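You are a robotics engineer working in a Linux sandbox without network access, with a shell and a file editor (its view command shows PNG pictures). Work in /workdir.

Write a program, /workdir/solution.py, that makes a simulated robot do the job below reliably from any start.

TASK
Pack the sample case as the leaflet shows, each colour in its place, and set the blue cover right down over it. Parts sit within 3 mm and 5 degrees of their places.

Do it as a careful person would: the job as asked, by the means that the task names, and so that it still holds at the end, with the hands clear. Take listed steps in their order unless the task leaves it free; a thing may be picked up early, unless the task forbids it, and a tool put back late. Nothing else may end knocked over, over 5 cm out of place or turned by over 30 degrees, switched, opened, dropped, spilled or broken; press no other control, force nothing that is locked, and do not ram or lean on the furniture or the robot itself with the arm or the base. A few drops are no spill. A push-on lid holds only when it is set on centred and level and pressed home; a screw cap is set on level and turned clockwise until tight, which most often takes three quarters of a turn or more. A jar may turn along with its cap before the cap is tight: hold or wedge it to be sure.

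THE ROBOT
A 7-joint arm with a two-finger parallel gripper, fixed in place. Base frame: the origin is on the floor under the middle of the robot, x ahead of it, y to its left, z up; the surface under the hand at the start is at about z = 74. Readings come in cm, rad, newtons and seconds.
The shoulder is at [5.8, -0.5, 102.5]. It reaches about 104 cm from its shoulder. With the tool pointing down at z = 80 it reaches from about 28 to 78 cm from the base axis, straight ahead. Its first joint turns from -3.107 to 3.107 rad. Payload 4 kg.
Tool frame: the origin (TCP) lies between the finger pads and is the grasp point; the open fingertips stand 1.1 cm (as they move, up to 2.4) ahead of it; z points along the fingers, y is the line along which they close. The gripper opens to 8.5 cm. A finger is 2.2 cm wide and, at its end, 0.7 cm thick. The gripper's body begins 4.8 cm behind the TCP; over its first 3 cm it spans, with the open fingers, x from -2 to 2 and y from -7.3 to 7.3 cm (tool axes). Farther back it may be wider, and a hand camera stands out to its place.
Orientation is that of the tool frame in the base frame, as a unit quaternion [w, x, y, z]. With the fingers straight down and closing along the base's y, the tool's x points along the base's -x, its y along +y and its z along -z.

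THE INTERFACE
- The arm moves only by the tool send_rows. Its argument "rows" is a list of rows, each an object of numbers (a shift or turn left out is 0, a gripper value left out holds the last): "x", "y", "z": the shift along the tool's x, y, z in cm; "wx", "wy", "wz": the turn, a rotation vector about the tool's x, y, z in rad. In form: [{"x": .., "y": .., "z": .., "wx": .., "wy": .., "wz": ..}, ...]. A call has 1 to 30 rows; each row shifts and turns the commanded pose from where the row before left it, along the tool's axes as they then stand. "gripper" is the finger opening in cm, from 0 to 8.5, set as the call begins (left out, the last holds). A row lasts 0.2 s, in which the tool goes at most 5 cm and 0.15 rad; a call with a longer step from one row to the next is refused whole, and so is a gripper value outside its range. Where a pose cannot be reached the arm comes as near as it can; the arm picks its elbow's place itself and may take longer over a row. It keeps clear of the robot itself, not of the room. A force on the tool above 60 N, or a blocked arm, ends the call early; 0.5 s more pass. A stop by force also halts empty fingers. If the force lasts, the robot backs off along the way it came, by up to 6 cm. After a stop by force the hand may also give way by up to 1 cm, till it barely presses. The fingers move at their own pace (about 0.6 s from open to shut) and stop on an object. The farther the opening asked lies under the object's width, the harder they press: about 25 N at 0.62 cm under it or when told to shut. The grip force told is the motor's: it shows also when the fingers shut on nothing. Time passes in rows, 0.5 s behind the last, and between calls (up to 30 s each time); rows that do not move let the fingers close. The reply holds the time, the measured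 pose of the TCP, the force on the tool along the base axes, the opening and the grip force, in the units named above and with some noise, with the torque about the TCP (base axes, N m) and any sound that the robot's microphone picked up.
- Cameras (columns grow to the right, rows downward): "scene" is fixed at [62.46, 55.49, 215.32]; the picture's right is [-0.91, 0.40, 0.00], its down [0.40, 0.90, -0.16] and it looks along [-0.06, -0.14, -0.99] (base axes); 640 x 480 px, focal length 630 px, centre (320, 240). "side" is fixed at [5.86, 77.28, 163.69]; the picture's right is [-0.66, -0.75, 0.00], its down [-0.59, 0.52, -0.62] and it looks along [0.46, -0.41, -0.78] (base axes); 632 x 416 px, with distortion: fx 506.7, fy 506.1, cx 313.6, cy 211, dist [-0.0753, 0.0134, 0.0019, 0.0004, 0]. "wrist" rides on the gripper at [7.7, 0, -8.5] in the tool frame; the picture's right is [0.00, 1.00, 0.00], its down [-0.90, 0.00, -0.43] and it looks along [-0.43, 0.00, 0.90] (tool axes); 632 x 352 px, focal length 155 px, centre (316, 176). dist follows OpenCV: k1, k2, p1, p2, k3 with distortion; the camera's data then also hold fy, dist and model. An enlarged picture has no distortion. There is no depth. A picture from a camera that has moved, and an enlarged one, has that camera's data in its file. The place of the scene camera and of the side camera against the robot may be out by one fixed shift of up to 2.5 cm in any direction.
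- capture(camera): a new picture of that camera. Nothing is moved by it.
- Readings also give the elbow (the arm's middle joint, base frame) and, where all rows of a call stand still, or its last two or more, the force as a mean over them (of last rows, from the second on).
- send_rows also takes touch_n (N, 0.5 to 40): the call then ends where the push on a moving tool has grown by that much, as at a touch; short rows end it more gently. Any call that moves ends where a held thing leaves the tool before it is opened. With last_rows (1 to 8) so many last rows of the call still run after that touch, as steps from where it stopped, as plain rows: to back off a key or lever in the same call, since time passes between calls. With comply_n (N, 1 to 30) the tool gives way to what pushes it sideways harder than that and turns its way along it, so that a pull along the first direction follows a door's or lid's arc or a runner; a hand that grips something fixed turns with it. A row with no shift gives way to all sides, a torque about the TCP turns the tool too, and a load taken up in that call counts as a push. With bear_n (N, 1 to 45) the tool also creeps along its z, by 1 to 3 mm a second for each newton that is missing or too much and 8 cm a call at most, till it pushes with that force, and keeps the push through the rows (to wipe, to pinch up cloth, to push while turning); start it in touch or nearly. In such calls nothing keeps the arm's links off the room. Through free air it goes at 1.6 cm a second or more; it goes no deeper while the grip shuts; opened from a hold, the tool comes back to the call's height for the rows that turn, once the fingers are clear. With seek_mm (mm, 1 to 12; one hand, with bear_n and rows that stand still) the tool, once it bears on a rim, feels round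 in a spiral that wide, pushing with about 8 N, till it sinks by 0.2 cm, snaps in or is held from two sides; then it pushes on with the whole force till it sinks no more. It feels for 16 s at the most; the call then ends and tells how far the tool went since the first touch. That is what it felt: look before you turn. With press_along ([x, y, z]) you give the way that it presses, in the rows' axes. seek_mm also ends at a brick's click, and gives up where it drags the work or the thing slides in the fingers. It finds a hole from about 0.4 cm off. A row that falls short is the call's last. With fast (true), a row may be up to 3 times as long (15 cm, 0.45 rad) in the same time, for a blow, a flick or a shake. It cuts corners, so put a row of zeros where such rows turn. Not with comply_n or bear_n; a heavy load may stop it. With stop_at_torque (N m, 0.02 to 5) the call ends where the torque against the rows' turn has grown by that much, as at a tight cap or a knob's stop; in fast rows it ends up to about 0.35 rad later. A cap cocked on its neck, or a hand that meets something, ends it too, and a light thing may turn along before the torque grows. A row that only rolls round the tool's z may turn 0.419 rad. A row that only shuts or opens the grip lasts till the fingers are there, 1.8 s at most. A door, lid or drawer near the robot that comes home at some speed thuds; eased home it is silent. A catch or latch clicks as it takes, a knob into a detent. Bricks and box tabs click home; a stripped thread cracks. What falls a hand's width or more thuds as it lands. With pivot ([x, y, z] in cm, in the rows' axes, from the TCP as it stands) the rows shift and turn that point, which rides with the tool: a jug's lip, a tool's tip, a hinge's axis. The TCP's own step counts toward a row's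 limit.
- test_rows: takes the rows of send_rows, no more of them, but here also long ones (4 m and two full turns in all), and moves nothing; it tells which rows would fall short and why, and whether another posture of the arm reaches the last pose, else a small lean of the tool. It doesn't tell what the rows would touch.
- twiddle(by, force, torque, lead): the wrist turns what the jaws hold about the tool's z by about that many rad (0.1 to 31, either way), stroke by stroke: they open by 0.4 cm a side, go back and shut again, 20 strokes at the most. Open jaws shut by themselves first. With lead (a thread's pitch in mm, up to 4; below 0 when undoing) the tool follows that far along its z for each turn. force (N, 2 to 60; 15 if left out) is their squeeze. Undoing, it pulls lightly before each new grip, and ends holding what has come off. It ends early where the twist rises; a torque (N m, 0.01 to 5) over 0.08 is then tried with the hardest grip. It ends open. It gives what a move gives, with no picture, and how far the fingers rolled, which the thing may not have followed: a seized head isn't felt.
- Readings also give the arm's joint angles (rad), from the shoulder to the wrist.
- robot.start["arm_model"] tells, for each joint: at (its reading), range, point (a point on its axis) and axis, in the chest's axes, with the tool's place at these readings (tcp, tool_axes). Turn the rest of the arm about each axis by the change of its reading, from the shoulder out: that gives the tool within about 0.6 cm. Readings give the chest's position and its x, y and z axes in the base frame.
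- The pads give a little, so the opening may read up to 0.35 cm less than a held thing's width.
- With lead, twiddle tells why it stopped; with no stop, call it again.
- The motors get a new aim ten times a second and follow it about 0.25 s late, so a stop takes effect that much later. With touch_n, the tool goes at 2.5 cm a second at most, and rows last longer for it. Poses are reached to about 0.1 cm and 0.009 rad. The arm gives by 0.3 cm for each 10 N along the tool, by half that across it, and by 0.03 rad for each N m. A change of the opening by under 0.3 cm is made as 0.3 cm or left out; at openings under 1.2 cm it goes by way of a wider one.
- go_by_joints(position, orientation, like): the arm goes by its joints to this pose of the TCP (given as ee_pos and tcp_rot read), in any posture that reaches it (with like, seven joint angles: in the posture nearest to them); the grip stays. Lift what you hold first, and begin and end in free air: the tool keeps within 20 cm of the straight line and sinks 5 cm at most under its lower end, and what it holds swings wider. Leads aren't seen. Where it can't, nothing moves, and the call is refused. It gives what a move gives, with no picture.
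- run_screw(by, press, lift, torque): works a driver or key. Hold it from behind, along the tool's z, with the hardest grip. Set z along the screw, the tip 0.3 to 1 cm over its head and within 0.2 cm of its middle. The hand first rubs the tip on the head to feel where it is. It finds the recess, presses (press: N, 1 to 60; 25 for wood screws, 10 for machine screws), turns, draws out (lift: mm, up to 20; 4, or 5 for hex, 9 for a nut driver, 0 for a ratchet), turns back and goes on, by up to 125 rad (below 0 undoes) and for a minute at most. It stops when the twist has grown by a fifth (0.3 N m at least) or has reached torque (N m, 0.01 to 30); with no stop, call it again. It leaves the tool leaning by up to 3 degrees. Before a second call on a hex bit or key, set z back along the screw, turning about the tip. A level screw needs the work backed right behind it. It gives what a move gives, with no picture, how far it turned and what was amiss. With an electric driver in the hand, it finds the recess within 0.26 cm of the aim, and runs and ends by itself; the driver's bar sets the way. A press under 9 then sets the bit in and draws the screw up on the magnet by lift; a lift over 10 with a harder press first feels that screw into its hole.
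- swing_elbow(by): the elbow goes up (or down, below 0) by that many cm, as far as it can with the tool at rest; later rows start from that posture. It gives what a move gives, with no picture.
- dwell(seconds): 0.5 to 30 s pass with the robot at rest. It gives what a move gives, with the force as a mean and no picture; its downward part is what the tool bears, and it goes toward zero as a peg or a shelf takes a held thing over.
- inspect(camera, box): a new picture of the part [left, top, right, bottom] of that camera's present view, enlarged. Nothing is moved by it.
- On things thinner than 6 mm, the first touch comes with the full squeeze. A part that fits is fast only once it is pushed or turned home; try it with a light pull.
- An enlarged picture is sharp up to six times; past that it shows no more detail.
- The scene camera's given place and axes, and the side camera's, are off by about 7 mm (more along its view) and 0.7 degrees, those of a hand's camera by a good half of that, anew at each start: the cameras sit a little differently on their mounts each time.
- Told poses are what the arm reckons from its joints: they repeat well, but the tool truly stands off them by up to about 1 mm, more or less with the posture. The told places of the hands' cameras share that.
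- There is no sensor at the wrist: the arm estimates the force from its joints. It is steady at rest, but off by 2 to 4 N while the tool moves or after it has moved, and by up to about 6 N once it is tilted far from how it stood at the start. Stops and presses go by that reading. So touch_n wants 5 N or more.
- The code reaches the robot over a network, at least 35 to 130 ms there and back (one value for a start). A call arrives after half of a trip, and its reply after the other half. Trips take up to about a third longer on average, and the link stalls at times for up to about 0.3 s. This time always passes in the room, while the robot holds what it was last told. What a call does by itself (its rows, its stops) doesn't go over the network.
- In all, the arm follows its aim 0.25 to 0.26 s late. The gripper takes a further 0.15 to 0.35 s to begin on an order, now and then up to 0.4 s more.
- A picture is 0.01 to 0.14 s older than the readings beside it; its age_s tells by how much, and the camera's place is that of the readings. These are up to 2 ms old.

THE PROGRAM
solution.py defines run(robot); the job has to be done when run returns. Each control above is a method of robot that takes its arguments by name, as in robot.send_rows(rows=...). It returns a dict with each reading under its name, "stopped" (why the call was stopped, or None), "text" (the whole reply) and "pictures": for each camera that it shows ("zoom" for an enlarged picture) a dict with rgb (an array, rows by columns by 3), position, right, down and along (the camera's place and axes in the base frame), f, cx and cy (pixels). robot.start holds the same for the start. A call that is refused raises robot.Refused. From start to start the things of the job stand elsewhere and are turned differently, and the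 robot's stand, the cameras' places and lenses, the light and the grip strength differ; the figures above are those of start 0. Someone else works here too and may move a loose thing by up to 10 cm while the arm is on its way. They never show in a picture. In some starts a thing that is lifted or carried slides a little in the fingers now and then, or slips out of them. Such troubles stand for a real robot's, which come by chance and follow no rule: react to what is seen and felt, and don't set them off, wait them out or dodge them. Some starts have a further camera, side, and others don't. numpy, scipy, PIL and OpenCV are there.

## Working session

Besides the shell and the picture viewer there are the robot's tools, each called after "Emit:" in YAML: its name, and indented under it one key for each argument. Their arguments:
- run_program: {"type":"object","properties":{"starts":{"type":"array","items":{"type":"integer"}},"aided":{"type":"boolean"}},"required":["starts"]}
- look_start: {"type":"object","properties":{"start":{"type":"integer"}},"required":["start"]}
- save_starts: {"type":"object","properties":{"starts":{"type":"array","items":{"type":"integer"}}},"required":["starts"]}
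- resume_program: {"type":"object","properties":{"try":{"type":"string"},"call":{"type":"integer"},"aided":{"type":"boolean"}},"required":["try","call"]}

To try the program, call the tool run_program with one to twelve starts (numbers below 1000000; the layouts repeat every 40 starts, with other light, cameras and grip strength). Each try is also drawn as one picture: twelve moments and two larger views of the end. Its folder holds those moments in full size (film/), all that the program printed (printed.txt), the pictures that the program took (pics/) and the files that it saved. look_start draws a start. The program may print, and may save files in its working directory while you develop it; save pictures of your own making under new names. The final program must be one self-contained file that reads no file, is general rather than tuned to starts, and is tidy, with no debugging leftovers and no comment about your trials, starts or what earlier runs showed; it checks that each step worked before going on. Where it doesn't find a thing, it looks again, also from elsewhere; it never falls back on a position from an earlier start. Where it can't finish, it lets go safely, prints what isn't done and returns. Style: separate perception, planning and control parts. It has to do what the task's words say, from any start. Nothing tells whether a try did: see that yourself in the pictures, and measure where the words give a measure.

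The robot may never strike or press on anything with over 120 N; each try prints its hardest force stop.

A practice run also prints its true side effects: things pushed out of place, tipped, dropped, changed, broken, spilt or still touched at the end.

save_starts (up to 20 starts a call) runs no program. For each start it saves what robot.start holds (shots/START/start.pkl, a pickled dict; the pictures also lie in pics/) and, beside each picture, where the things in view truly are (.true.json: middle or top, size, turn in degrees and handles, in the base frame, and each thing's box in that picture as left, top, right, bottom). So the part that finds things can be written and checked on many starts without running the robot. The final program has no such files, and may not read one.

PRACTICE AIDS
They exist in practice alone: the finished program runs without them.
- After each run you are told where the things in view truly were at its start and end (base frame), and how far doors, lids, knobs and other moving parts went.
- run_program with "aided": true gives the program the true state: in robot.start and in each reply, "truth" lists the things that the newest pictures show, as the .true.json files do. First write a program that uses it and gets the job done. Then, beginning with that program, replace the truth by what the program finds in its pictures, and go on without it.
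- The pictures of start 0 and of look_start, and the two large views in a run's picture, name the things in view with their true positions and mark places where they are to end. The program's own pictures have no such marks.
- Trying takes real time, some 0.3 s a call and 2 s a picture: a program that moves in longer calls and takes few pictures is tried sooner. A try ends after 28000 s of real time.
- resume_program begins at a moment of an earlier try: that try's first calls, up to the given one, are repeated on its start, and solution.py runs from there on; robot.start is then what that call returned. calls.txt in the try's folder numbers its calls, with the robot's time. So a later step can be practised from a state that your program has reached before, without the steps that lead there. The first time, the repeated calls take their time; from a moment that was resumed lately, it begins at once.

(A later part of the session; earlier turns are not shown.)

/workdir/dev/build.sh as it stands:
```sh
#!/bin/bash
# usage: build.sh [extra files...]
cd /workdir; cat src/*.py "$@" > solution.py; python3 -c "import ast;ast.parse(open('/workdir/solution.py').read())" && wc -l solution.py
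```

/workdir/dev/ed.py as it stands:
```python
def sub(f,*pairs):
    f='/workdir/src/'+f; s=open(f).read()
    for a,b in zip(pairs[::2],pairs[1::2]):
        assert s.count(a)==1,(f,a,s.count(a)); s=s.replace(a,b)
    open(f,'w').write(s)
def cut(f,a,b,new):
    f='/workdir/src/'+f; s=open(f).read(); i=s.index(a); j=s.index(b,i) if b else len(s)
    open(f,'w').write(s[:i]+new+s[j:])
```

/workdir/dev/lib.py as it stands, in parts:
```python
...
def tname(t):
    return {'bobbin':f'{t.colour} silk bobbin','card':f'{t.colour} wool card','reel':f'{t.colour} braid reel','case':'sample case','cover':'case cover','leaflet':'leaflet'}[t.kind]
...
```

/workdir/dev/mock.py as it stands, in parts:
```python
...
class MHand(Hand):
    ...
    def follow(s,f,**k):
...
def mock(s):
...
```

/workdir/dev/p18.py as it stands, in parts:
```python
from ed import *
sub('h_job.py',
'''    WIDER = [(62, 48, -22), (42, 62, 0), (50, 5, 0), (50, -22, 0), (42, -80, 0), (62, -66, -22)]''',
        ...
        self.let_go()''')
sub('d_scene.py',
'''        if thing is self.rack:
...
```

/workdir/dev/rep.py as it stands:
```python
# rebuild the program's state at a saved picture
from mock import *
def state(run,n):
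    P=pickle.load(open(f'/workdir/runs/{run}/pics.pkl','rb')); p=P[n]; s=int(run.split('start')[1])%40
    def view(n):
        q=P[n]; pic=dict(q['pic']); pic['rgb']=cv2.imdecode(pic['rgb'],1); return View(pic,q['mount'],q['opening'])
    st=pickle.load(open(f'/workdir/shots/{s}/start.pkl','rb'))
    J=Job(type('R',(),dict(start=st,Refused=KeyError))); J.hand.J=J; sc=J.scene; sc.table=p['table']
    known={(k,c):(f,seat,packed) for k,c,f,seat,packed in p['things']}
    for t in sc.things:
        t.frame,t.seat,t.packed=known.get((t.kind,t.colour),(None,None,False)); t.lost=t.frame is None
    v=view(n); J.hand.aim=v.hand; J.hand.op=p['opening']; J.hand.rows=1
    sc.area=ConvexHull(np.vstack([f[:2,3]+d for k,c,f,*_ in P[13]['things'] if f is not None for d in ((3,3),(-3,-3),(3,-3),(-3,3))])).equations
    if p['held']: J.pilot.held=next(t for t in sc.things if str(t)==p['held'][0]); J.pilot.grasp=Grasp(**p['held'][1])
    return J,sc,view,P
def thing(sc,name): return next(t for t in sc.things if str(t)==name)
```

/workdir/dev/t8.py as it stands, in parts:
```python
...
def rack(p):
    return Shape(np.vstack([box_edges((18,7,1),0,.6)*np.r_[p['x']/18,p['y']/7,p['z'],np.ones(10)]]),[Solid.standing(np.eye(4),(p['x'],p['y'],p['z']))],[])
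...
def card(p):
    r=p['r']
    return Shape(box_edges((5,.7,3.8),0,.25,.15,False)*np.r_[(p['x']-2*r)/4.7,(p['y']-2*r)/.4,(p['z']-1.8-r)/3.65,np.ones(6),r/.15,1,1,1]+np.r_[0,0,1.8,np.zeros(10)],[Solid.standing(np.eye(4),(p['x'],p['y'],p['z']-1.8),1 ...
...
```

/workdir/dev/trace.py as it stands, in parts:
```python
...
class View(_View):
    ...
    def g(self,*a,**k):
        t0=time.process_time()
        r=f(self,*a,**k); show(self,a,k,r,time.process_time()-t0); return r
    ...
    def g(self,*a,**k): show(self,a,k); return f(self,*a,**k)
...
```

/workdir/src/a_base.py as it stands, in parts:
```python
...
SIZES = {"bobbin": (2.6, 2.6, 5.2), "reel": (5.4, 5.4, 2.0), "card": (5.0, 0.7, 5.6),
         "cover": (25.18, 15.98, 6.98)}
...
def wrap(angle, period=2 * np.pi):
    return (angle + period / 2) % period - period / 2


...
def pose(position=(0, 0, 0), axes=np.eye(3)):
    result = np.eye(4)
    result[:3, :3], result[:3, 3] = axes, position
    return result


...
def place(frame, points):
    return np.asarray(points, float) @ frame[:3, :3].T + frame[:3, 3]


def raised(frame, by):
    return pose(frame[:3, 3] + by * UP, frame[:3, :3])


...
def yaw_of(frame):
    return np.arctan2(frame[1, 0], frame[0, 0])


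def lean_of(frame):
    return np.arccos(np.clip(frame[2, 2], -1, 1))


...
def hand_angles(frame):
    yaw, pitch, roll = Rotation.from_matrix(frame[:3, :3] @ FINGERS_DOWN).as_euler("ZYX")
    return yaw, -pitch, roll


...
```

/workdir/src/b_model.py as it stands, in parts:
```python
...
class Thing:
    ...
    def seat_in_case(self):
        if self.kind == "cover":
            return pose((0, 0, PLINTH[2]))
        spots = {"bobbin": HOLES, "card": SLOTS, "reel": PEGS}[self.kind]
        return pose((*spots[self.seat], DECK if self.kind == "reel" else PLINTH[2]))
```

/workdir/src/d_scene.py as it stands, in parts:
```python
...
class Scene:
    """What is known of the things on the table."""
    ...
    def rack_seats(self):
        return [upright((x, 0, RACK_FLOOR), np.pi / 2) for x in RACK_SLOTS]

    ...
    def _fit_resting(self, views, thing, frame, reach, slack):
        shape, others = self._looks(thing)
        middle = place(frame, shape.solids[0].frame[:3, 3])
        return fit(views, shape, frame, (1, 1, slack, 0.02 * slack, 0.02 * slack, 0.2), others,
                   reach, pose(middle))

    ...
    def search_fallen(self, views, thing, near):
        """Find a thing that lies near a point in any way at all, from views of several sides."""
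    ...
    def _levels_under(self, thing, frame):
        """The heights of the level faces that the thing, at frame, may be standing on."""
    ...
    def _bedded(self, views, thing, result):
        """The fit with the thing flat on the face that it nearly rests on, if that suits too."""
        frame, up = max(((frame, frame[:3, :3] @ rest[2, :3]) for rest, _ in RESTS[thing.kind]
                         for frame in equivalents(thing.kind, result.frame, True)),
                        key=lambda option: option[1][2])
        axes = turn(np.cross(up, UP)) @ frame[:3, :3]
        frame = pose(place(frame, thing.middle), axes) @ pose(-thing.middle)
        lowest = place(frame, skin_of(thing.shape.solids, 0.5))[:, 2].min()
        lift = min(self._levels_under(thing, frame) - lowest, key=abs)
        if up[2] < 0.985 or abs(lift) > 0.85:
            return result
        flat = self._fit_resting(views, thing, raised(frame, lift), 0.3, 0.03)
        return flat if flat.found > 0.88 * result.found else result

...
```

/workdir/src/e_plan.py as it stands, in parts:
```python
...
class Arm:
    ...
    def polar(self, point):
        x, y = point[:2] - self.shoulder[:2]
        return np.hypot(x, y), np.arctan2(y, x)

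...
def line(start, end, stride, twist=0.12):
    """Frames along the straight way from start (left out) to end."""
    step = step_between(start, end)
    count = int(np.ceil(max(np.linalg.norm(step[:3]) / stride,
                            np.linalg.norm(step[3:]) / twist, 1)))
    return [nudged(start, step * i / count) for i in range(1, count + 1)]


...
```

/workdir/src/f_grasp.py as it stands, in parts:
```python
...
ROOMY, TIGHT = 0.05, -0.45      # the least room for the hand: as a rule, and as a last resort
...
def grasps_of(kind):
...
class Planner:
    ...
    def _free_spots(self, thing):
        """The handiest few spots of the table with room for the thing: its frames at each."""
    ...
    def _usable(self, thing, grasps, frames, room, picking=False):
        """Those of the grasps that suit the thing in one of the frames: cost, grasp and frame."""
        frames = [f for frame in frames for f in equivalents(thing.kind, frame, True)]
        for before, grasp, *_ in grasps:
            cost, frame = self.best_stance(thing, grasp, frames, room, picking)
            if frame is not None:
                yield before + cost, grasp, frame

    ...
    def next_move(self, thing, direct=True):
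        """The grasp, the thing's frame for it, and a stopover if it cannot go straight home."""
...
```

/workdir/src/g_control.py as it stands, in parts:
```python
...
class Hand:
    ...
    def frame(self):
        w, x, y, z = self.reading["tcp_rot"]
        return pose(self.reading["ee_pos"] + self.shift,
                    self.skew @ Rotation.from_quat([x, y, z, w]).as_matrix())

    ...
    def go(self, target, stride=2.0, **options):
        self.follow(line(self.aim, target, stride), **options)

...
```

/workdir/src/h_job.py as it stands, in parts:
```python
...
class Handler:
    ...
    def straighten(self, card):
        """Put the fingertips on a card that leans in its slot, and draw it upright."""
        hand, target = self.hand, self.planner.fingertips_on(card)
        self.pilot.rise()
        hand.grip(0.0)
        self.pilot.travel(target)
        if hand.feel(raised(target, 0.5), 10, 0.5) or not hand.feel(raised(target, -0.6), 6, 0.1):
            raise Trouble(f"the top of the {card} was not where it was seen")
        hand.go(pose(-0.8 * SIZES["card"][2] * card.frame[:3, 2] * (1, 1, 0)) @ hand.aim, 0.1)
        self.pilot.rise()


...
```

```bash
cd /workdir/dev && (python3 t34.py 0 2 > out/f0.txt & python3 t34.py 1 2 > out/f1.txt; wait; cat out/f0.txt out/f1.txt)
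```

```text
019_start10 76 pink card sup 0.67 -> 0.67 err 0.04 vis 3 6s
019_start20 80 cream card FAIL -> None err None vis 0 16s
019_start20 126 brown card FAIL -> None err None vis 3 18s
019_start20 134 brown card FAIL -> None err None vis 2 8s
019_start20 143 brown card sup 0.58 -> None err None vis 0 13s
020_start34 25 red bobbin FAIL -> None err None vis 0 0s
020_start34 45 red bobbin FAIL -> None err None vis 0 0s
020_start34 65 red bobbin FAIL -> None err None vis 0 0s
020_start34 126 pink card sup 0.73 -> 0.73 err 0.54 vis 3 10s
019_start20 77 cream card FAIL -> None err None vis 0 8s
019_start20 129 brown card FAIL -> None err None vis 1 8s
019_start20 139 brown card FAIL -> None err None vis 0 7s
020_start12 62 pink card sup 0.80 -> 0.84 err 0.78 vis 3 2s
020_start34 28 red bobbin FAIL -> None err None vis 0 3s
020_start34 48 red bobbin FAIL -> None err None vis 0 2s
020_start34 68 red bobbin FAIL -> None err None vis 0 2s
```

```bash
cd /workdir/dev && cat > t38.py <<'E'
from rep import *
J,sc,view,P=state('020_start12',84); th=thing(sc,'pink card'); pl=J.planner
print(th.frame)
goal=sc.case.frame@th.seat_in_case()
grasps=[(g.cost,g) for g in grasps_of('card')]
for room in (ROOMY,TIGHT):
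    T=sorted(pl._usable(th,grasps,[th.frame],room,True),key=lambda o:o[0])
    print(room,len(T),[(round(c,1),g.width,g.contact[2],round(np.degrees(hand_angles(g.hand)[1]))) for c,g,f in T[:12]])
print([ (s[0][:3,3].round(),len(s),round(lean_of(s[0]),1)) for s in pl._free_spots(th)])
E
python3 t38.py
```

```text
[[ -0.006  -0.005   1.     60.104]
 [  0.004   1.      0.005 -17.483]
 [ -1.      0.004  -0.006  76.592]
 [  0.      0.      0.      1.   ]]
0.05 30 [(np.float64(9.3), 5.6, np.float64(2.8), 0), (np.float64(9.3), 5.6, np.float64(2.8), 0), (np.float64(9.3), 5.6, np.float64(2.8), 0), (np.float64(9.3), 5.6, np.float64(2.8), 0), (np.float64(9.3), 5.6, np.float64(2.8), 0), (np.float64(9.3), 5.6, np.float64(2.8), 0), (np.float64(9.3), 5.6, np.float64(2.8), 0), (np.float64(9.3), 5.6, np.float64(2.8), 0), (np.float64(9.4), 5.6, np.float64(2.8), 0), (np.float64(9.4), 5.6, np.float64(2.8), 0), (np.float64(9.7), 5.6, np.float64(2.8), 0), (np.float64(9.7), 5.6, np.float64(2.8), 0)]
-0.45 36 [(np.float64(9.3), 5.6, np.float64(2.8), 0), (np.float64(9.3), 5.6, np.float64(2.8), 0), (np.float64(9.3), 5.6, np.float64(2.8), 0), (np.float64(9.3), 5.6, np.float64(2.8), 0), (np.float64(9.3), 5.6, np.float64(2.8), 0), (np.float64(9.3), 5.6, np.float64(2.8), 0), (np.float64(9.3), 5.6, np.float64(2.8), 0), (np.float64(9.3), 5.6, np.float64(2.8), 0), (np.float64(9.4), 5.6, np.float64(2.8), 0), (np.float64(9.4), 5.6, np.float64(2.8), 0), (np.float64(9.7), 5.6, np.float64(2.8), 0), (np.float64(9.7), 5.6, np.float64(2.8), 0)]
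[(array([34., 48., 74.]), 8, np.float64(0.0)), (array([66.,  5., 74.]), 8, np.float64(0.0)), (array([ 55., -16.,  74.]), 2, np.float64(0.0)), (array([45., 34., 74.]), 8, np.float64(0.0)), (array([39., 40., 74.]), 8, np.float64(0.0)), (array([34., 58., 74.]), 3, np.float64(0.0)), (array([38., 46., 74.]), 16, np.float64(1.6)), (array([30., 50., 74.]), 5, np.float64(1.6)), (array([42., 37., 74.]), 16, np.float64(1.6)), (array([38., 55., 74.]), 16, np.float64(1.6)), (array([30., 41., 74.]), 10, np.float64(1.6)), (array([65., 10., 74.]), 9, np.float64(1.6))]
```

```bash
cd /workdir/dev && cat > t39.py <<'E'
from rep import *
f0=Scene._fit_resting
def fr(s,V,th,F,*a):
    r=f0(s,V,th,F,*a); print('  flat',place(F,th.middle),place(r.frame,th.middle),r.support,r.found); return r
Scene._fit_resting=fr
b0=Scene._bedded
def bd(s,V,th,r): print('  res',place(r.frame,th.middle),lean_of(r.frame),r.support,r.found); return b0(s,V,th,r)
Scene._bedded=bd
for run,n in (('020_start12',62),('020_start34',126)):
    J,sc,view,P=state(run,n); th=thing(sc,'pink card'); th.lost=True; V=[view(k) for k in range(n-2,n+1)]; tr=P[n]['truth'][tname(th)]; print(tr['centre'])
    sc.search_fallen(V,th,np.array(tr['centre']))
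    seat=min((sc.rack.frame@s for s in sc.rack_seats()),key=lambda s:np.linalg.norm(s[:2,3]-tr['centre'][:2]))
    sc._fit_resting(V,th,seat,.3,.03)
E
python3 t39.py
```

```text
[50.6, -1.4, 77.3]
  res [50.736 -1.378 76.517] 0.07836617102944927 0.834319526627219 141.0
  flat [50.736 -1.378 77.36 ] [50.642 -1.363 77.372] 0.6538461538461539 102.0
  flat [50.813 -1.444 77.352] [50.642 -1.365 77.365] 0.6538461538461539 102.0
[60.7, 8.5, 77.3]
  res [60.591  8.591 76.764] 0.08547031552649575 0.7302631578947368 111.0
  flat [60.591  8.591 77.357] [60.641  8.587 77.326] 0.5769230769230769 89.99999999999999
  flat [60.693  8.514 77.34 ] [60.643  8.587 77.315] 0.5833333333333334 91.0
```

```bash
cd /workdir/dev && cat > p19.py <<'E'
from ed import *
sub('d_scene.py',
'''        lift = min(self._levels_under(thing, frame) - lowest, key=abs)
''','''        lifts = self._levels_under(thing, frame) - lowest
        lift, too_low = min(lifts, key=abs), lifts.min() > 0.25
''',
'''flat.found > 0.88 * result.found else''','''flat.found > (0.6 if too_low else 0.88) * result.found else''')
E
python3 p19.py; python3 t34.py 0 1 "pink card"; cat mockall.sh; cd ..; dev/build.sh dev/trace.py
```

```text
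018_start5 58 pink card sup 0.85 -> 0.85 err 0.02 vis 3 5s
019_start10 76 pink card sup 0.67 -> 0.67 err 0.04 vis 3 7s
020_start12 62 pink card sup 0.80 -> 0.84 err 0.07 vis 3 2s
020_start12 82 pink card sup 0.82 -> 0.82 err 0.13 vis 3 2s
020_start12 88 pink card sup 0.92 -> 0.89 err 0.12 vis 3 2s
020_start12 94 pink card sup 0.88 -> 0.88 err 0.12 vis 3 2s
020_start12 100 pink card sup 0.79 -> 0.82 err 0.14 vis 3 2s
020_start34 126 pink card sup 0.73 -> 0.73 err 0.09 vis 3 10s
020_start34 161 pink card sup 0.75 -> 0.75 err 0.03 vis 3 8s
020_start34 166 pink card sup 0.75 -> 0.75 err 0.09 vis 3 9s
cd /workdir/dev; (OMP_NUM_THREADS=1 python3 ${1:-mock.py} $(seq 0 19) > out/m0.txt 2>&1 &  OMP_NUM_THREADS=1 python3 ${1:-mock.py} $(seq 20 39) > out/m1.txt 2>&1; wait); cat out/m0.txt out/m1.txt | cut -c1-200 | uniq | head -${2:-70}
2395 solution.py
```

```bash
cd /workdir && for r in 020_start27 020_start34 020_start13 020_start12 019_start10; do echo $r; grep -n -E "STRAIGHTEN|seated (brown|pink|cream|teal) card" runs/$r/trace.txt | awk '/STRAIGHTEN/{print prev[$2]; print; c[$2]=1; next} {prev[$3]=$0; if(c[$3]){print; c[$3]=0}}' | uniq | cut -c1-150; done; grep -n -A9 STRAIGHTEN runs/020_start27/trace.txt | head -22 | cut -c1-190
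```

```text
020_start27
620:  seated brown card True sup 0.68 view 0.76 col 0.81 [-0.033 -0.053 -0.055 -0.093 -0.004 -0.002] truth-err [ 0.067 -0.007  0.006] tilt 5
625:STRAIGHTEN brown card
646:  seated brown card True sup 0.62 view 0.78 col 0.83 [-0.003 -0.066  0.019 -0.09  -0.001 -0.006] truth-err [-0.019  0.028  0.072] tilt 5
651:STRAIGHTEN brown card
672:  seated brown card True sup 0.64 view 0.74 col 0.81 [-0.018 -0.053 -0.046 -0.092 -0.004 -0.004] truth-err [ 0.071 -0.003 -0.004] tilt 5
677:STRAIGHTEN brown card
698:  seated brown card True sup 0.65 view 0.76 col 0.82 [-0.025 -0.057 -0.047 -0.096 -0.004 -0.002] truth-err [ 0.039  0.004 -0.007] tilt 5
703:STRAIGHTEN brown card
724:  seated brown card True sup 0.67 view 0.76 col 0.82 [-0.01  -0.044 -0.009 -0.087 -0.003 -0.004] truth-err [-0.023  0.024  0.024] tilt 5
729:STRAIGHTEN brown card
750:  seated brown card True sup 0.61 view 0.76 col 0.81 [ 0.019 -0.06   0.065 -0.082 -0.002 -0.005] truth-err [-0.014  0.058  0.098] tilt 5
755:STRAIGHTEN brown card
776:  seated brown card True sup 0.61 view 0.82 col 0.80 [-0.013  0.011 -0.033  0.012 -0.002 -0.003] truth-err [-0.014 -0.057  0.   ] tilt 0
020_start34
777:  seated pink card False sup 0.86 view 0.72 col 0.94 [ 0.032 -0.01   0.02   0.077  0.001 -0.001] truth-err [-0.176  0.009  0.051] tilt 5
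788:STRAIGHTEN pink card
811:  seated pink card False sup 0.88 view 0.72 col 0.93 [ 0.05   0.298  0.005  0.127 -0.006 -0.003] truth-err [ 0.061 -0.031  0.046] tilt 5
020_start13
674:  seated cream card True sup 0.65 view 0.75 col 0.77 [ 0.06  -0.043  0.045 -0.078  0.004  0.007] truth-err [ 0.019 -0.115  0.029] tilt 5
677:STRAIGHTEN cream card
700:  seated cream card True sup 0.60 view 0.78 col 0.87 [ 0.046 -0.032  0.055 -0.002 -0.004 -0.001] truth-err [-0.03  -0.131  0.003] tilt 0
020_start12
708:  seated brown card True sup 0.64 view 0.77 col 0.67 [ 0.039 -0.008 -0.104 -0.084  0.002 -0.001] truth-err [-0.001  0.011 -0.143] tilt 5
712:STRAIGHTEN brown card
741:  seated brown card True sup 0.68 view 0.80 col 0.80 [ 0.04   0.003 -0.063 -0.049  0.003  0.001] truth-err [ 0.054  0.024 -0.082] tilt 3
019_start10
632:  seated teal card True sup 0.95 view 0.72 col 0.99 [ 0.015 -0.013 -0.     0.002  0.093  3.14 ] truth-err [-0.084  0.033  0.06 ] tilt 4
638:STRAIGHTEN teal card
633:  seated brown card True sup 0.96 view 0.62 col 1.00 [ 0.031  0.032  0.003  0.085 -0.001 -0.005] truth-err [-0.125  0.023  0.057] tilt 5
645:STRAIGHTEN brown card
665:  seated teal card True sup 0.96 view 0.72 col 0.99 [ 0.019 -0.048 -0.033  0.001  0.003  3.137] truth-err [-0.071  0.018  0.008] tilt 0
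666:  seated brown card True sup 0.70 view 0.62 col 0.72 [ 0.001  0.029 -0.002 -0.009 -0.    -0.001] truth-err [-0.034  0.01   0.037] tilt 0
625:STRAIGHTEN brown card
626-    #465 t715.0 rows 1 {'gripper': 0.0} at [62.09 29.39 98.23] err [ 0.016 -0.006 -0.031 -0.002 -0.001  0.001] F [ 0.1 -0.7  0.9] w 0.0 
627-    #467 t720.0 rows 22  at [62.09 23.16 85.65] err [-0.025  0.034  0.05  -0.001  0.002  0.001] F [-1.3 -0.8  0.4] w 0.0 
628-    #468 t721.4 rows 4 {'touch_n': 10} at [62.14 23.15 83.66] err [ 0.025  0.024 -0.021 -0.003  0.001  0.002] F [-1.1 -0.5  1.4] w 0.0 
629-    #469 t724.2 rows 11 {'touch_n': 6} at [62.18 23.18 83.22] err [ 0.065  0.054  0.639 -0.003  0.001  0.002] F [-1.2 -0.6  1.9] w 0.0 stopped in row 11: the force on the tool changed by
630-    #470 t725.8 rows 5  at [62.48 23.04 83.2 ] err [-0.043 -0.034 -0.021 -0.003  0.001  0.002] F [-1.3 -2.3 -0.4] w 0.0 
631-    #471 t727.4 rows 5  at [62.52 23.11 85.65] err [ 0.014  0.05   0.049 -0.001 -0.001  0.001] F [-1.5 -0.6  0.4] w 0.0 
632-CHECK_PACKED
633-    #473 t732.4 rows 22  at [58.77 27.65 96.91] err [-0.05  -0.047  0.009  0.001 -0.002 -0.   ] F [-1.9 -2.9 -0.3] w 0.0 
634-  picture 92 zoom 2.1
--
651:STRAIGHTEN brown card
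652-    #478 t738.1 rows 1 {'gripper': 0.0} at [62.02 29.3  98.2 ] err [ 0.006 -0.038 -0.013  0.002 -0.001 -0.   ] F [-1.5 -1.1  2. ] w 0.0 
653-    #480 t743.2 rows 22  at [62.15 23.18 85.63] err [0.008 0.01  0.026 0.004 0.001 0.001] F [-0.6 -0.9  0.9] w 0.0 
654-    #481 t744.5 rows 4 {'touch_n': 10} at [62.14 23.2  83.67] err [-0.002  0.03  -0.083  0.003  0.002  0.001] F [-0.8 -0.5 -0.1] w 0.0 
655-    #482 t747.2 rows 11 {'touch_n': 6} at [62.2  23.2  83.22] err [ 0.058  0.03   0.567  0.004 -0.002  0.001] F [-1.3 -0.5  1. ] w 0.0 stopped in row 11: the force on the tool changed by
656-    #483 t748.5 rows 4  at [62.54 23.1  83.22] err [ 0.012 -0.008 -0.    -0.003  0.003  0.001] F [-1.8 -0.7  1. ] w 0.0 
657-    #484 t750.1 rows 5  at [62.58 23.14 85.65] err [ 0.047  0.035  0.044 -0.     0.     0.   ] F [-1.3 -0.4  2.1] w 0.0 
658-CHECK_PACKED
659-    #486 t755.2 rows 22  at [58.7  27.73 96.93] err [-0.11   0.026  0.014  0.001 -0.005  0.004] F [-1.7 -1.1  0.3] w 0.0 
660-  picture 94 zoom 2.1
--
```

```bash
cd /workdir/dev && cat > p20.py <<'E'
from ed import *
sub('h_job.py',
'''        hand.go(pose(-0.8 * SIZES["card"][2] * card.frame[:3, 2] * (1, 1, 0)) @ hand.aim, 0.1)
''','''        pressed = raised(hand.aim, -0.1)
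        drawn = pose(-0.8 * SIZES["card"][2] * card.frame[:3, 2] * (1, 1, 0)) @ pressed
        hand.follow([pressed, *line(pressed, drawn, 0.1)])
''')
E
python3 p20.py; ./mockall.sh; cd ..; dev/build.sh dev/trace.py
```

```text
2397 solution.pybash: ./mockall.sh: Permission denied
```

```bash
cd /workdir/dev && bash mockall.sh
```

```text
0 1225 0 [ 3.6  6.   7.4 10.2] swing:_view_from:<module>1 9s
1 1272 0 [3.6 7.4 7.5 8. ] swing:_view_from:<module>3 9s
2 1246 0 [ 6.   8.   8.  10.2] swing:_view_from:<module>1 9s
3 1236 0 [ 3.6  6.   7.4 10.2] swing:_view_from:<module>5 9s
4 1372 0 [4.9 7.4 7.4 8. ] swing:_view_from:<module>5 10s
5 1342 0 [ 6.   7.4  8.  10.2] swing:_view_from:<module>1 9s
6 1364 0 [ 4.9  7.4  7.4 10.2] swing:_view_from:<module>5 10s
7 1447 0 [ 5.7  7.4  8.  10.2] swing:_view_from:<module>1 11s
8 1276 0 [ 7.4  8.   8.  10.2] swing:_view_from:<module>4 9s
9 1236 0 [ 6.   7.6  8.  10.2] swing:_view_from:<module>1 9s
Setback: the cover cannot be grasped where it seems to be.
Traceback (most recent call last):
  File "/workdir/dev/mock.py", line 55, in <module>
    J.scout._calibrate([]); J.scout.read_leaflet(); J.work()
                                                    ~~~~~~^^
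  File "/workdir/src/h_job.py", line 499, in work
    self._attempt(self._step)
    ~~~~~~~~~~~~~^^^^^^^^^^^^
  File "/workdir/src/h_job.py", line 490, in _attempt
    step()
    ~~~~^^
  File "/workdir/src/h_job.py", line 468, in _step
    scout.find_again(lost[0])
    ~~~~~~~~~~~~~~~~^^^^^^^^^
  File "/workdir/src/h_job.py", line 210, in find_again
    points = [point + UP for point in scene.suspects(view, thing)
                                      ~~~~~~~~~~~~~~^^^^^^^^^^^^^
  File "/workdir/src/d_scene.py", line 206, in suspects
    for score, frame, _ in self._sightings([view], thing, near, radius):
                           ~~~~~~~~~~~~~~~^^^^^^^^^^^^^^^^^^^^^^^^^^^^^
  File "/workdir/src/d_scene.py", line 167, in _sightings
    shown = view.frames(spots[::8, ::8], -40) & (
            ^^^^^^^^^^^
AttributeError: 'NoneType' object has no attribute 'frames'
20 1118 0 [3.6 7.4 7.8 8. ] swing:_view_from:<module>1 8s
21 1398 0 [ 6.   7.4  8.  10.2] swing:_view_from:<module>4 10s
22 1323 0 [3.6 7.4 7.4 8. ] swing:_view_from:<module>1 9s
23 1149 0 [ 3.6  7.4  8.  10.7] swing:_view_from:<module>2 9s
24 1173 0 [ 5.   7.8  8.  10.2]  9s
25 1302 0 [3.6 7.4 7.4 8. ] swing:_view_from:<module>1 9s
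26 1219 0 [ 6.   7.4  7.8 10.2] swing:_view_from:<module>2 9s
27 1234 0 [ 3.6  7.4  7.8 10.2] swing:_view_from:<module>2 8s
28 1354 0 [3.6 6.  7.4 8. ] swing:_view_from:<module>3 11s
29 1270 0 [6.  7.4 7.8 8. ] swing:_view_from:<module>1 9s
30 1339 0 [ 3.6  6.   7.8 10.2] swing:_view_from:<module>1 10s
31 1210 0 [ 3.6  7.8  8.  10.2] swing:_view_from:<module>3 8s
32 1399 0 [ 3.6  6.   7.4 10.2] swing:_view_from:<module>2 11s
33 1245 0 [6.  7.4 7.8 8. ] swing:_view_from:<module>5 9s
34 1161 0 [ 4.9  7.4  7.4 10.2] swing:_view_from:<module>1 8s
35 1241 0 [ 6.   7.4  8.  10.2] swing:_view_from:<module>2 9s
36 1443 0 [ 7.4  7.4  8.  10.2] swing:_view_from:<module>4 10s
37 1198 0 [ 3.6  7.4  7.8 10.2]  8s
38 1335 0 [2.6 3.6 7.4 8. ] swing:_view_from:<module>1 10s
39 1130 0 [ 3.6  7.4  8.  10.2] swing:_view_from:<module>2 7s
```

```bash
cd /workdir/dev && cat mock.py
```

```text
# whole job on true layouts with a perfect arm and no pictures
from lib import *
import lib
class MHand(Hand):
    def __init__(s,robot,arm): s.arm=arm; s.aim=pose(robot.start['ee_pos'],FINGERS_DOWN); s.op=8.5; s.window=None; s.notes=[]; s.rows=0; s.J=None; s.H=[]
    frame=property(lambda s:s.aim); opening=property(lambda s:s.op)
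    def elbow_up(s): return s.rows>0
    def can_follow(s,f): return s.arm.ease(f)>-.15
    def follow(s,f,**k):
        st=np.array([step_between(a,b) for a,b in zip([s.aim,*f],f)]); who=sys._getframe(1).f_code.co_name
        if np.linalg.norm(st[:,:3],axis=1).max()>5 or np.linalg.norm(st[:,3:],axis=1).max()>.15: s.notes.append('LONG')
        if s.arm.ease(f)<-.15: s.notes.append(f'ease{s.arm.ease(f):.2f}:{who}:{sys._getframe(2).f_code.co_name}')
        P=s.J.pilot
        if who=='_sweep' and P.held in P.scene.parts:
            fine=[g for a,b in zip([s.aim,*f],f) for g in line(a,b,.5)]; skin=np.vstack([P._skin(),place(inverse(P.grasp.hand),skin_of(P.held.shape.solids,.5))])
            c=clearance(np.array([place(g,skin) for g in fine]),P.scene.solids(P.held))
            if c<.9: s.notes.append(f'close{c:.2f}:{P.held}')
            s.H+=[place(g,skin)[:,2].min()-74 for g in f]
        s.aim=f[-1]; s.rows+=len(f)
    def feel(s,t,*a): s.follow(line(s.aim,t,1)); return False
    def grip(s,o): s.op=o if o else s.J.want
    def wait(s,t): pass
    def swing_to(s,t):
        if s.rows: s.notes.append('swing:'+sys._getframe(4).f_code.co_name+':'+sys._getframe(5).f_code.co_name+str(s.rows))
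        s.aim=t; s.rows+=1; return True
    def picture(s,*a,**k): return None
lib.Hand=MHand
def mock(s):
    sc,arm=true_scene(s); st=pickle.load(open(f'/workdir/shots/{s}/start.pkl','rb'))
    for t in list(sc.things):
        t.lost=False
        if t.frame is None: sc.things.remove(t); sc.parts.remove(t)
    sc.area=ConvexHull(corners_of(sc.solids())[:,:2]).equations
    old=lib.Scene; lib.Scene=lambda:sc
    J=Job(type('R',(),dict(start=st,Refused=KeyError))); lib.Scene=old; J.hand.J=J
    sc.confirm=sc.search=sc.seated=sc.read_leaflet=sc.refine=lambda *a,**k:True; sc.share_in_view=lambda *a:0
    def see(*a): J.pilot.held.frame=J.pilot.held_frame(); return None,True
    J.handler._see_hold=see
    take=J.handler.take
    def tk(t,g,f): J.want=g.width; take(t,g,f)
    J.handler.take=tk
    van=J.planner.vantage
    def vn(t,g,h,o):
        r=van(t,g,h,o); d=np.linalg.norm(r[:3,3]-o[:3,3])
        if d>0 and t.kind!='cover': J.hand.notes.append(f'v{d:.0f}{t.kind[0]}{np.degrees(hand_angles(g.hand)[1]):.0f}')
        return r
    J.planner.vantage=vn
    return J
if __name__=='__main__':
  for s in map(int,sys.argv[1:]):
    J=mock(s); sc=J.scene; t0=time.time()
    try:
        for st in J.scout.SURVEY: J.scout._view_from(*st)
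        lib.calibrate=lambda *a:(np.zeros(6),sc.case.frame,0)
        J.scout._calibrate([]); J.scout.read_leaflet(); J.work()
        for st in J.scout.SURVEY+J.scout.WIDER: J.scout._view_from(*st)
    except Trouble as e: print('FAILED',e)
    print(s,J.hand.rows,len(sc.still_to_pack()),np.percentile(J.hand.H,[25,50,75,100]).round(1),' '.join(J.hand.notes),f'{time.time()-t0:.0f}s',flush=True)
```

```bash
cd /workdir/dev && cat > t40.py <<'E'
from mock import *
for s in range(40):
    J=mock(s); sc=J.scene; th=sc.cover; pl=J.planner
    for p in sc.parts: p.frame=sc.case.frame@p.seat_in_case(); p.packed=True
    goal=sc.case.frame@th.seat_in_case(); G=[(g.cost,g) for g in grasps_of('cover')]
    n=lambda F,room,pick:len(list(pl._usable(th,G,[F],room,pick)))
    m=pl.next_move(th)
    f=lambda F:(round(pl.arm.polar(F[:3,3])[0],1),round(np.degrees(wrap(yaw_of(F)-pl.arm.polar(F[:3,3])[1],np.pi))))
    print(s,f(th.frame),n(th.frame,ROOMY,True),n(th.frame,TIGHT,True),f(goal),n(goal,ROOMY,False),m and (round(m[0].cost,1),m[0].width,round(np.degrees(hand_angles(m[0].hand)[1])),m[2] is not None))
E
python3 t40.py 2>&1 | sed 's/np.float64//g'; grep -n "PLAN cover" -A3 ../runs/019_start10/trace.txt | cut -c1-150
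```

```text
0 ((78.5), 27) 38 38 ((52.9), -45) 111 (0.8, 1.8, -25, False)
1 ((94.5), 24) 7 9 ((54.4), -44) 117 (2.1, 1.8, -50, False)
2 ((82.4), 39) 32 34 ((57.5), 59) 111 (1.2, 1.8, -35, False)
3 ((95.5), 20) 7 9 ((70.3), 64) 105 (2.1, 1.8, -50, False)
4 ((80.2), 39) 38 40 ((49.7), 71) 99 (1.0, 1.8, -30, False)
5 ((81.7), 55) 32 34 ((63.3), 55) 120 (1.6, 7.0, -30, False)
6 ((79.8), 52) 38 40 ((54.7), 65) 102 (1.2, 1.8, -35, False)
7 ((73.3), -37) 68 70 ((49.6), 77) 96 (0.6, 1.8, -15, False)
8 ((76.6), 49) 54 56 ((57.6), 57) 113 (0.8, 1.8, -25, False)
9 ((75.7), 58) 54 56 ((57.0), -73) 99 (1.3, 7.0, -20, False)
10 ((89.2), 61) 12 12 ((51.3), -69) 99 (2.1, 7.0, -45, True)
11 ((87.7), 46) 16 18 ((57.3), 70) 102 (2.0, 1.8, -55, False)
12 ((75.1), 26) 52 52 ((50.8), 15) 102 (0.6, 1.8, -15, False)
13 ((90.4), 16) 10 10 ((58.6), 53) 116 (1.4, 1.8, -40, False)
14 ((84.9), -36) 20 22 ((45.6), 53) 103 (1.4, 1.8, -40, False)
15 ((71.7), 53) 76 78 ((46.0), -10) 96 (0.8, 1.8, 15, False)
16 ((83.9), -66) 18 18 ((54.4), -26) 111 (1.8, 7.0, -35, False)
17 ((75.9), 57) 54 56 ((52.3), -14) 102 (1.3, 7.0, -20, False)
18 ((83.6), -29) 18 20 ((47.0), 74) 96 (1.2, 1.8, -35, False)
19 ((76.4), -58) 54 56 ((45.4), 62) 105 (1.7, 7.0, 20, False)
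20 ((91.1), 41) 4 6 ((58.2), 46) 120 (2.2, 1.8, -60, False)
21 ((80.3), 46) 38 40 ((62.0), 74) 102 (1.2, 1.8, -35, False)
22 ((81.4), 75) 16 16 ((46.0), 27) 108 (1.4, 7.0, -25, False)
23 ((75.3), 68) 44 46 ((56.6), 59) 111 (1.2, 7.0, -15, False)
24 ((77.0), 46) 54 56 ((53.9), 77) 96 (0.8, 1.8, -25, False)
25 ((93.1), 86) 4 4 ((64.8), 59) 114 (2.1, 7.0, -45, False)
26 ((96.5), 16) 6 8 ((67.7), 54) 120 (2.0, 1.8, -55, False)
27 ((93.8), -56) 6 6 ((66.7), 53) 120 (2.8, 7.0, -60, False)
28 ((90.8), -59) 10 10 ((70.7), 68) 96 (2.3, 7.0, -50, False)
29 ((80.6), 33) 36 38 ((52.9), -39) 114 (1.0, 1.8, -30, False)
30 ((87.9), 68) 14 14 ((65.5), -70) 105 (1.9, 7.0, -40, False)
31 ((64.8), 0) 64 64 ((53.7), 10) 96 (0.0, 1.8, 0, False)
32 ((73.8), 33) 66 68 ((65.9), 85) 82 (0.6, 1.8, -15, False)
33 ((74.7), -54) 60 62 ((50.8), -24) 108 (1.3, 7.0, -20, False)
34 ((88.2), 51) 12 12 ((59.9), 43) 120 (2.1, 7.0, -45, False)
35 ((83.3), 49) 28 30 ((62.6), -47) 120 (1.9, 7.0, -40, False)
36 ((72.7), 53) 70 72 ((42.7), 74) 94 (0.7, 1.8, -20, False)
37 ((94.3), 17) 8 8 ((69.9), -24) 107 (1.7, 1.8, -50, False)
38 ((89.0), 90) 6 6 ((59.4), 72) 102 (1.9, 7.0, -40, False)
39 ((91.3), 54) 8 8 ((70.3), 7) 74 (2.6, 7.0, -55, False)
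671:PLAN cover cost inf  0.1s
672-STOPOVER cover cost 2.14 (array([90, -45, 0])) [0.   0.   8.45] w7.0 (array([58.95 , 54.509, 74.024]), np.float64(0.0)) 0.9s
673-TAKE cover
674-    #503 t794.5 rows 1 {'gripper': 8.5} at [46.05 38.16 98.29] err [ 0.002 -0.002 -0.017 -0.     0.001  0.006] F [-0.7 -1.4 -0.4] w 8.48 
--
729:PLAN cover cost 1.77 (array([90, -35, 0])) [0.   0.   8.45] w7.0 0.1s
730-TAKE cover
731-    #543 t845.5 rows 1 {'gripper': 8.5} at [46.08 38.2  98.3 ] err [ 0.025 -0.009  0.03   0.     0.001 -0.003] F [ 0.3 -0.3 -0.6] w 8.48 
732-    #545 t850.0 rows 19  at [58.58 61.65 84.89] err [ 0.01   0.046 -0.138 -0.001 -0.001 -0.006] F [-1.  -0.6  0.1] w 8.48 
```

```bash
cd /workdir/dev && sed -i 's/^    J.handler._see_hold=see/    J.handler._see_hold=see; J.handler.put_down=lambda t:(J.hand.feel(t),J.handler.let_go())/' mock.py && python3 mock.py 10 11 12 13 14 15 16 17 18 19; cd ..; dev/build.sh dev/trace.py
```

```text
10 1400 0 [3.6 7.4 7.8 8. ] swing:_view_from:<module>4 10s
11 1384 0 [6.  7.4 7.4 8. ] swing:_view_from:<module>4 10s
12 1331 0 [ 6.   7.4  8.  10.2] swing:_view_from:<module>4 10s
13 1209 0 [ 6.   7.4  8.  10.2] swing:_view_from:<module>1 8s
14 1220 0 [ 3.6  7.4  7.8 10.2] swing:_view_from:<module>1 8s
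15 1266 0 [ 6.   7.4  7.8 10.2]  9s
16 1215 0 [ 3.6  5.5  7.5 10.2] swing:_view_from:<module>4 8s
17 1262 0 [ 5.9  7.4  7.8 10.2] swing:_view_from:<module>2 8s
18 1460 0 [6.  7.4 7.4 8. ] swing:_view_from:<module>1 10s
19 1355 0 [ 6.   7.4  7.4 10.2]  10s
2397 solution.py
```

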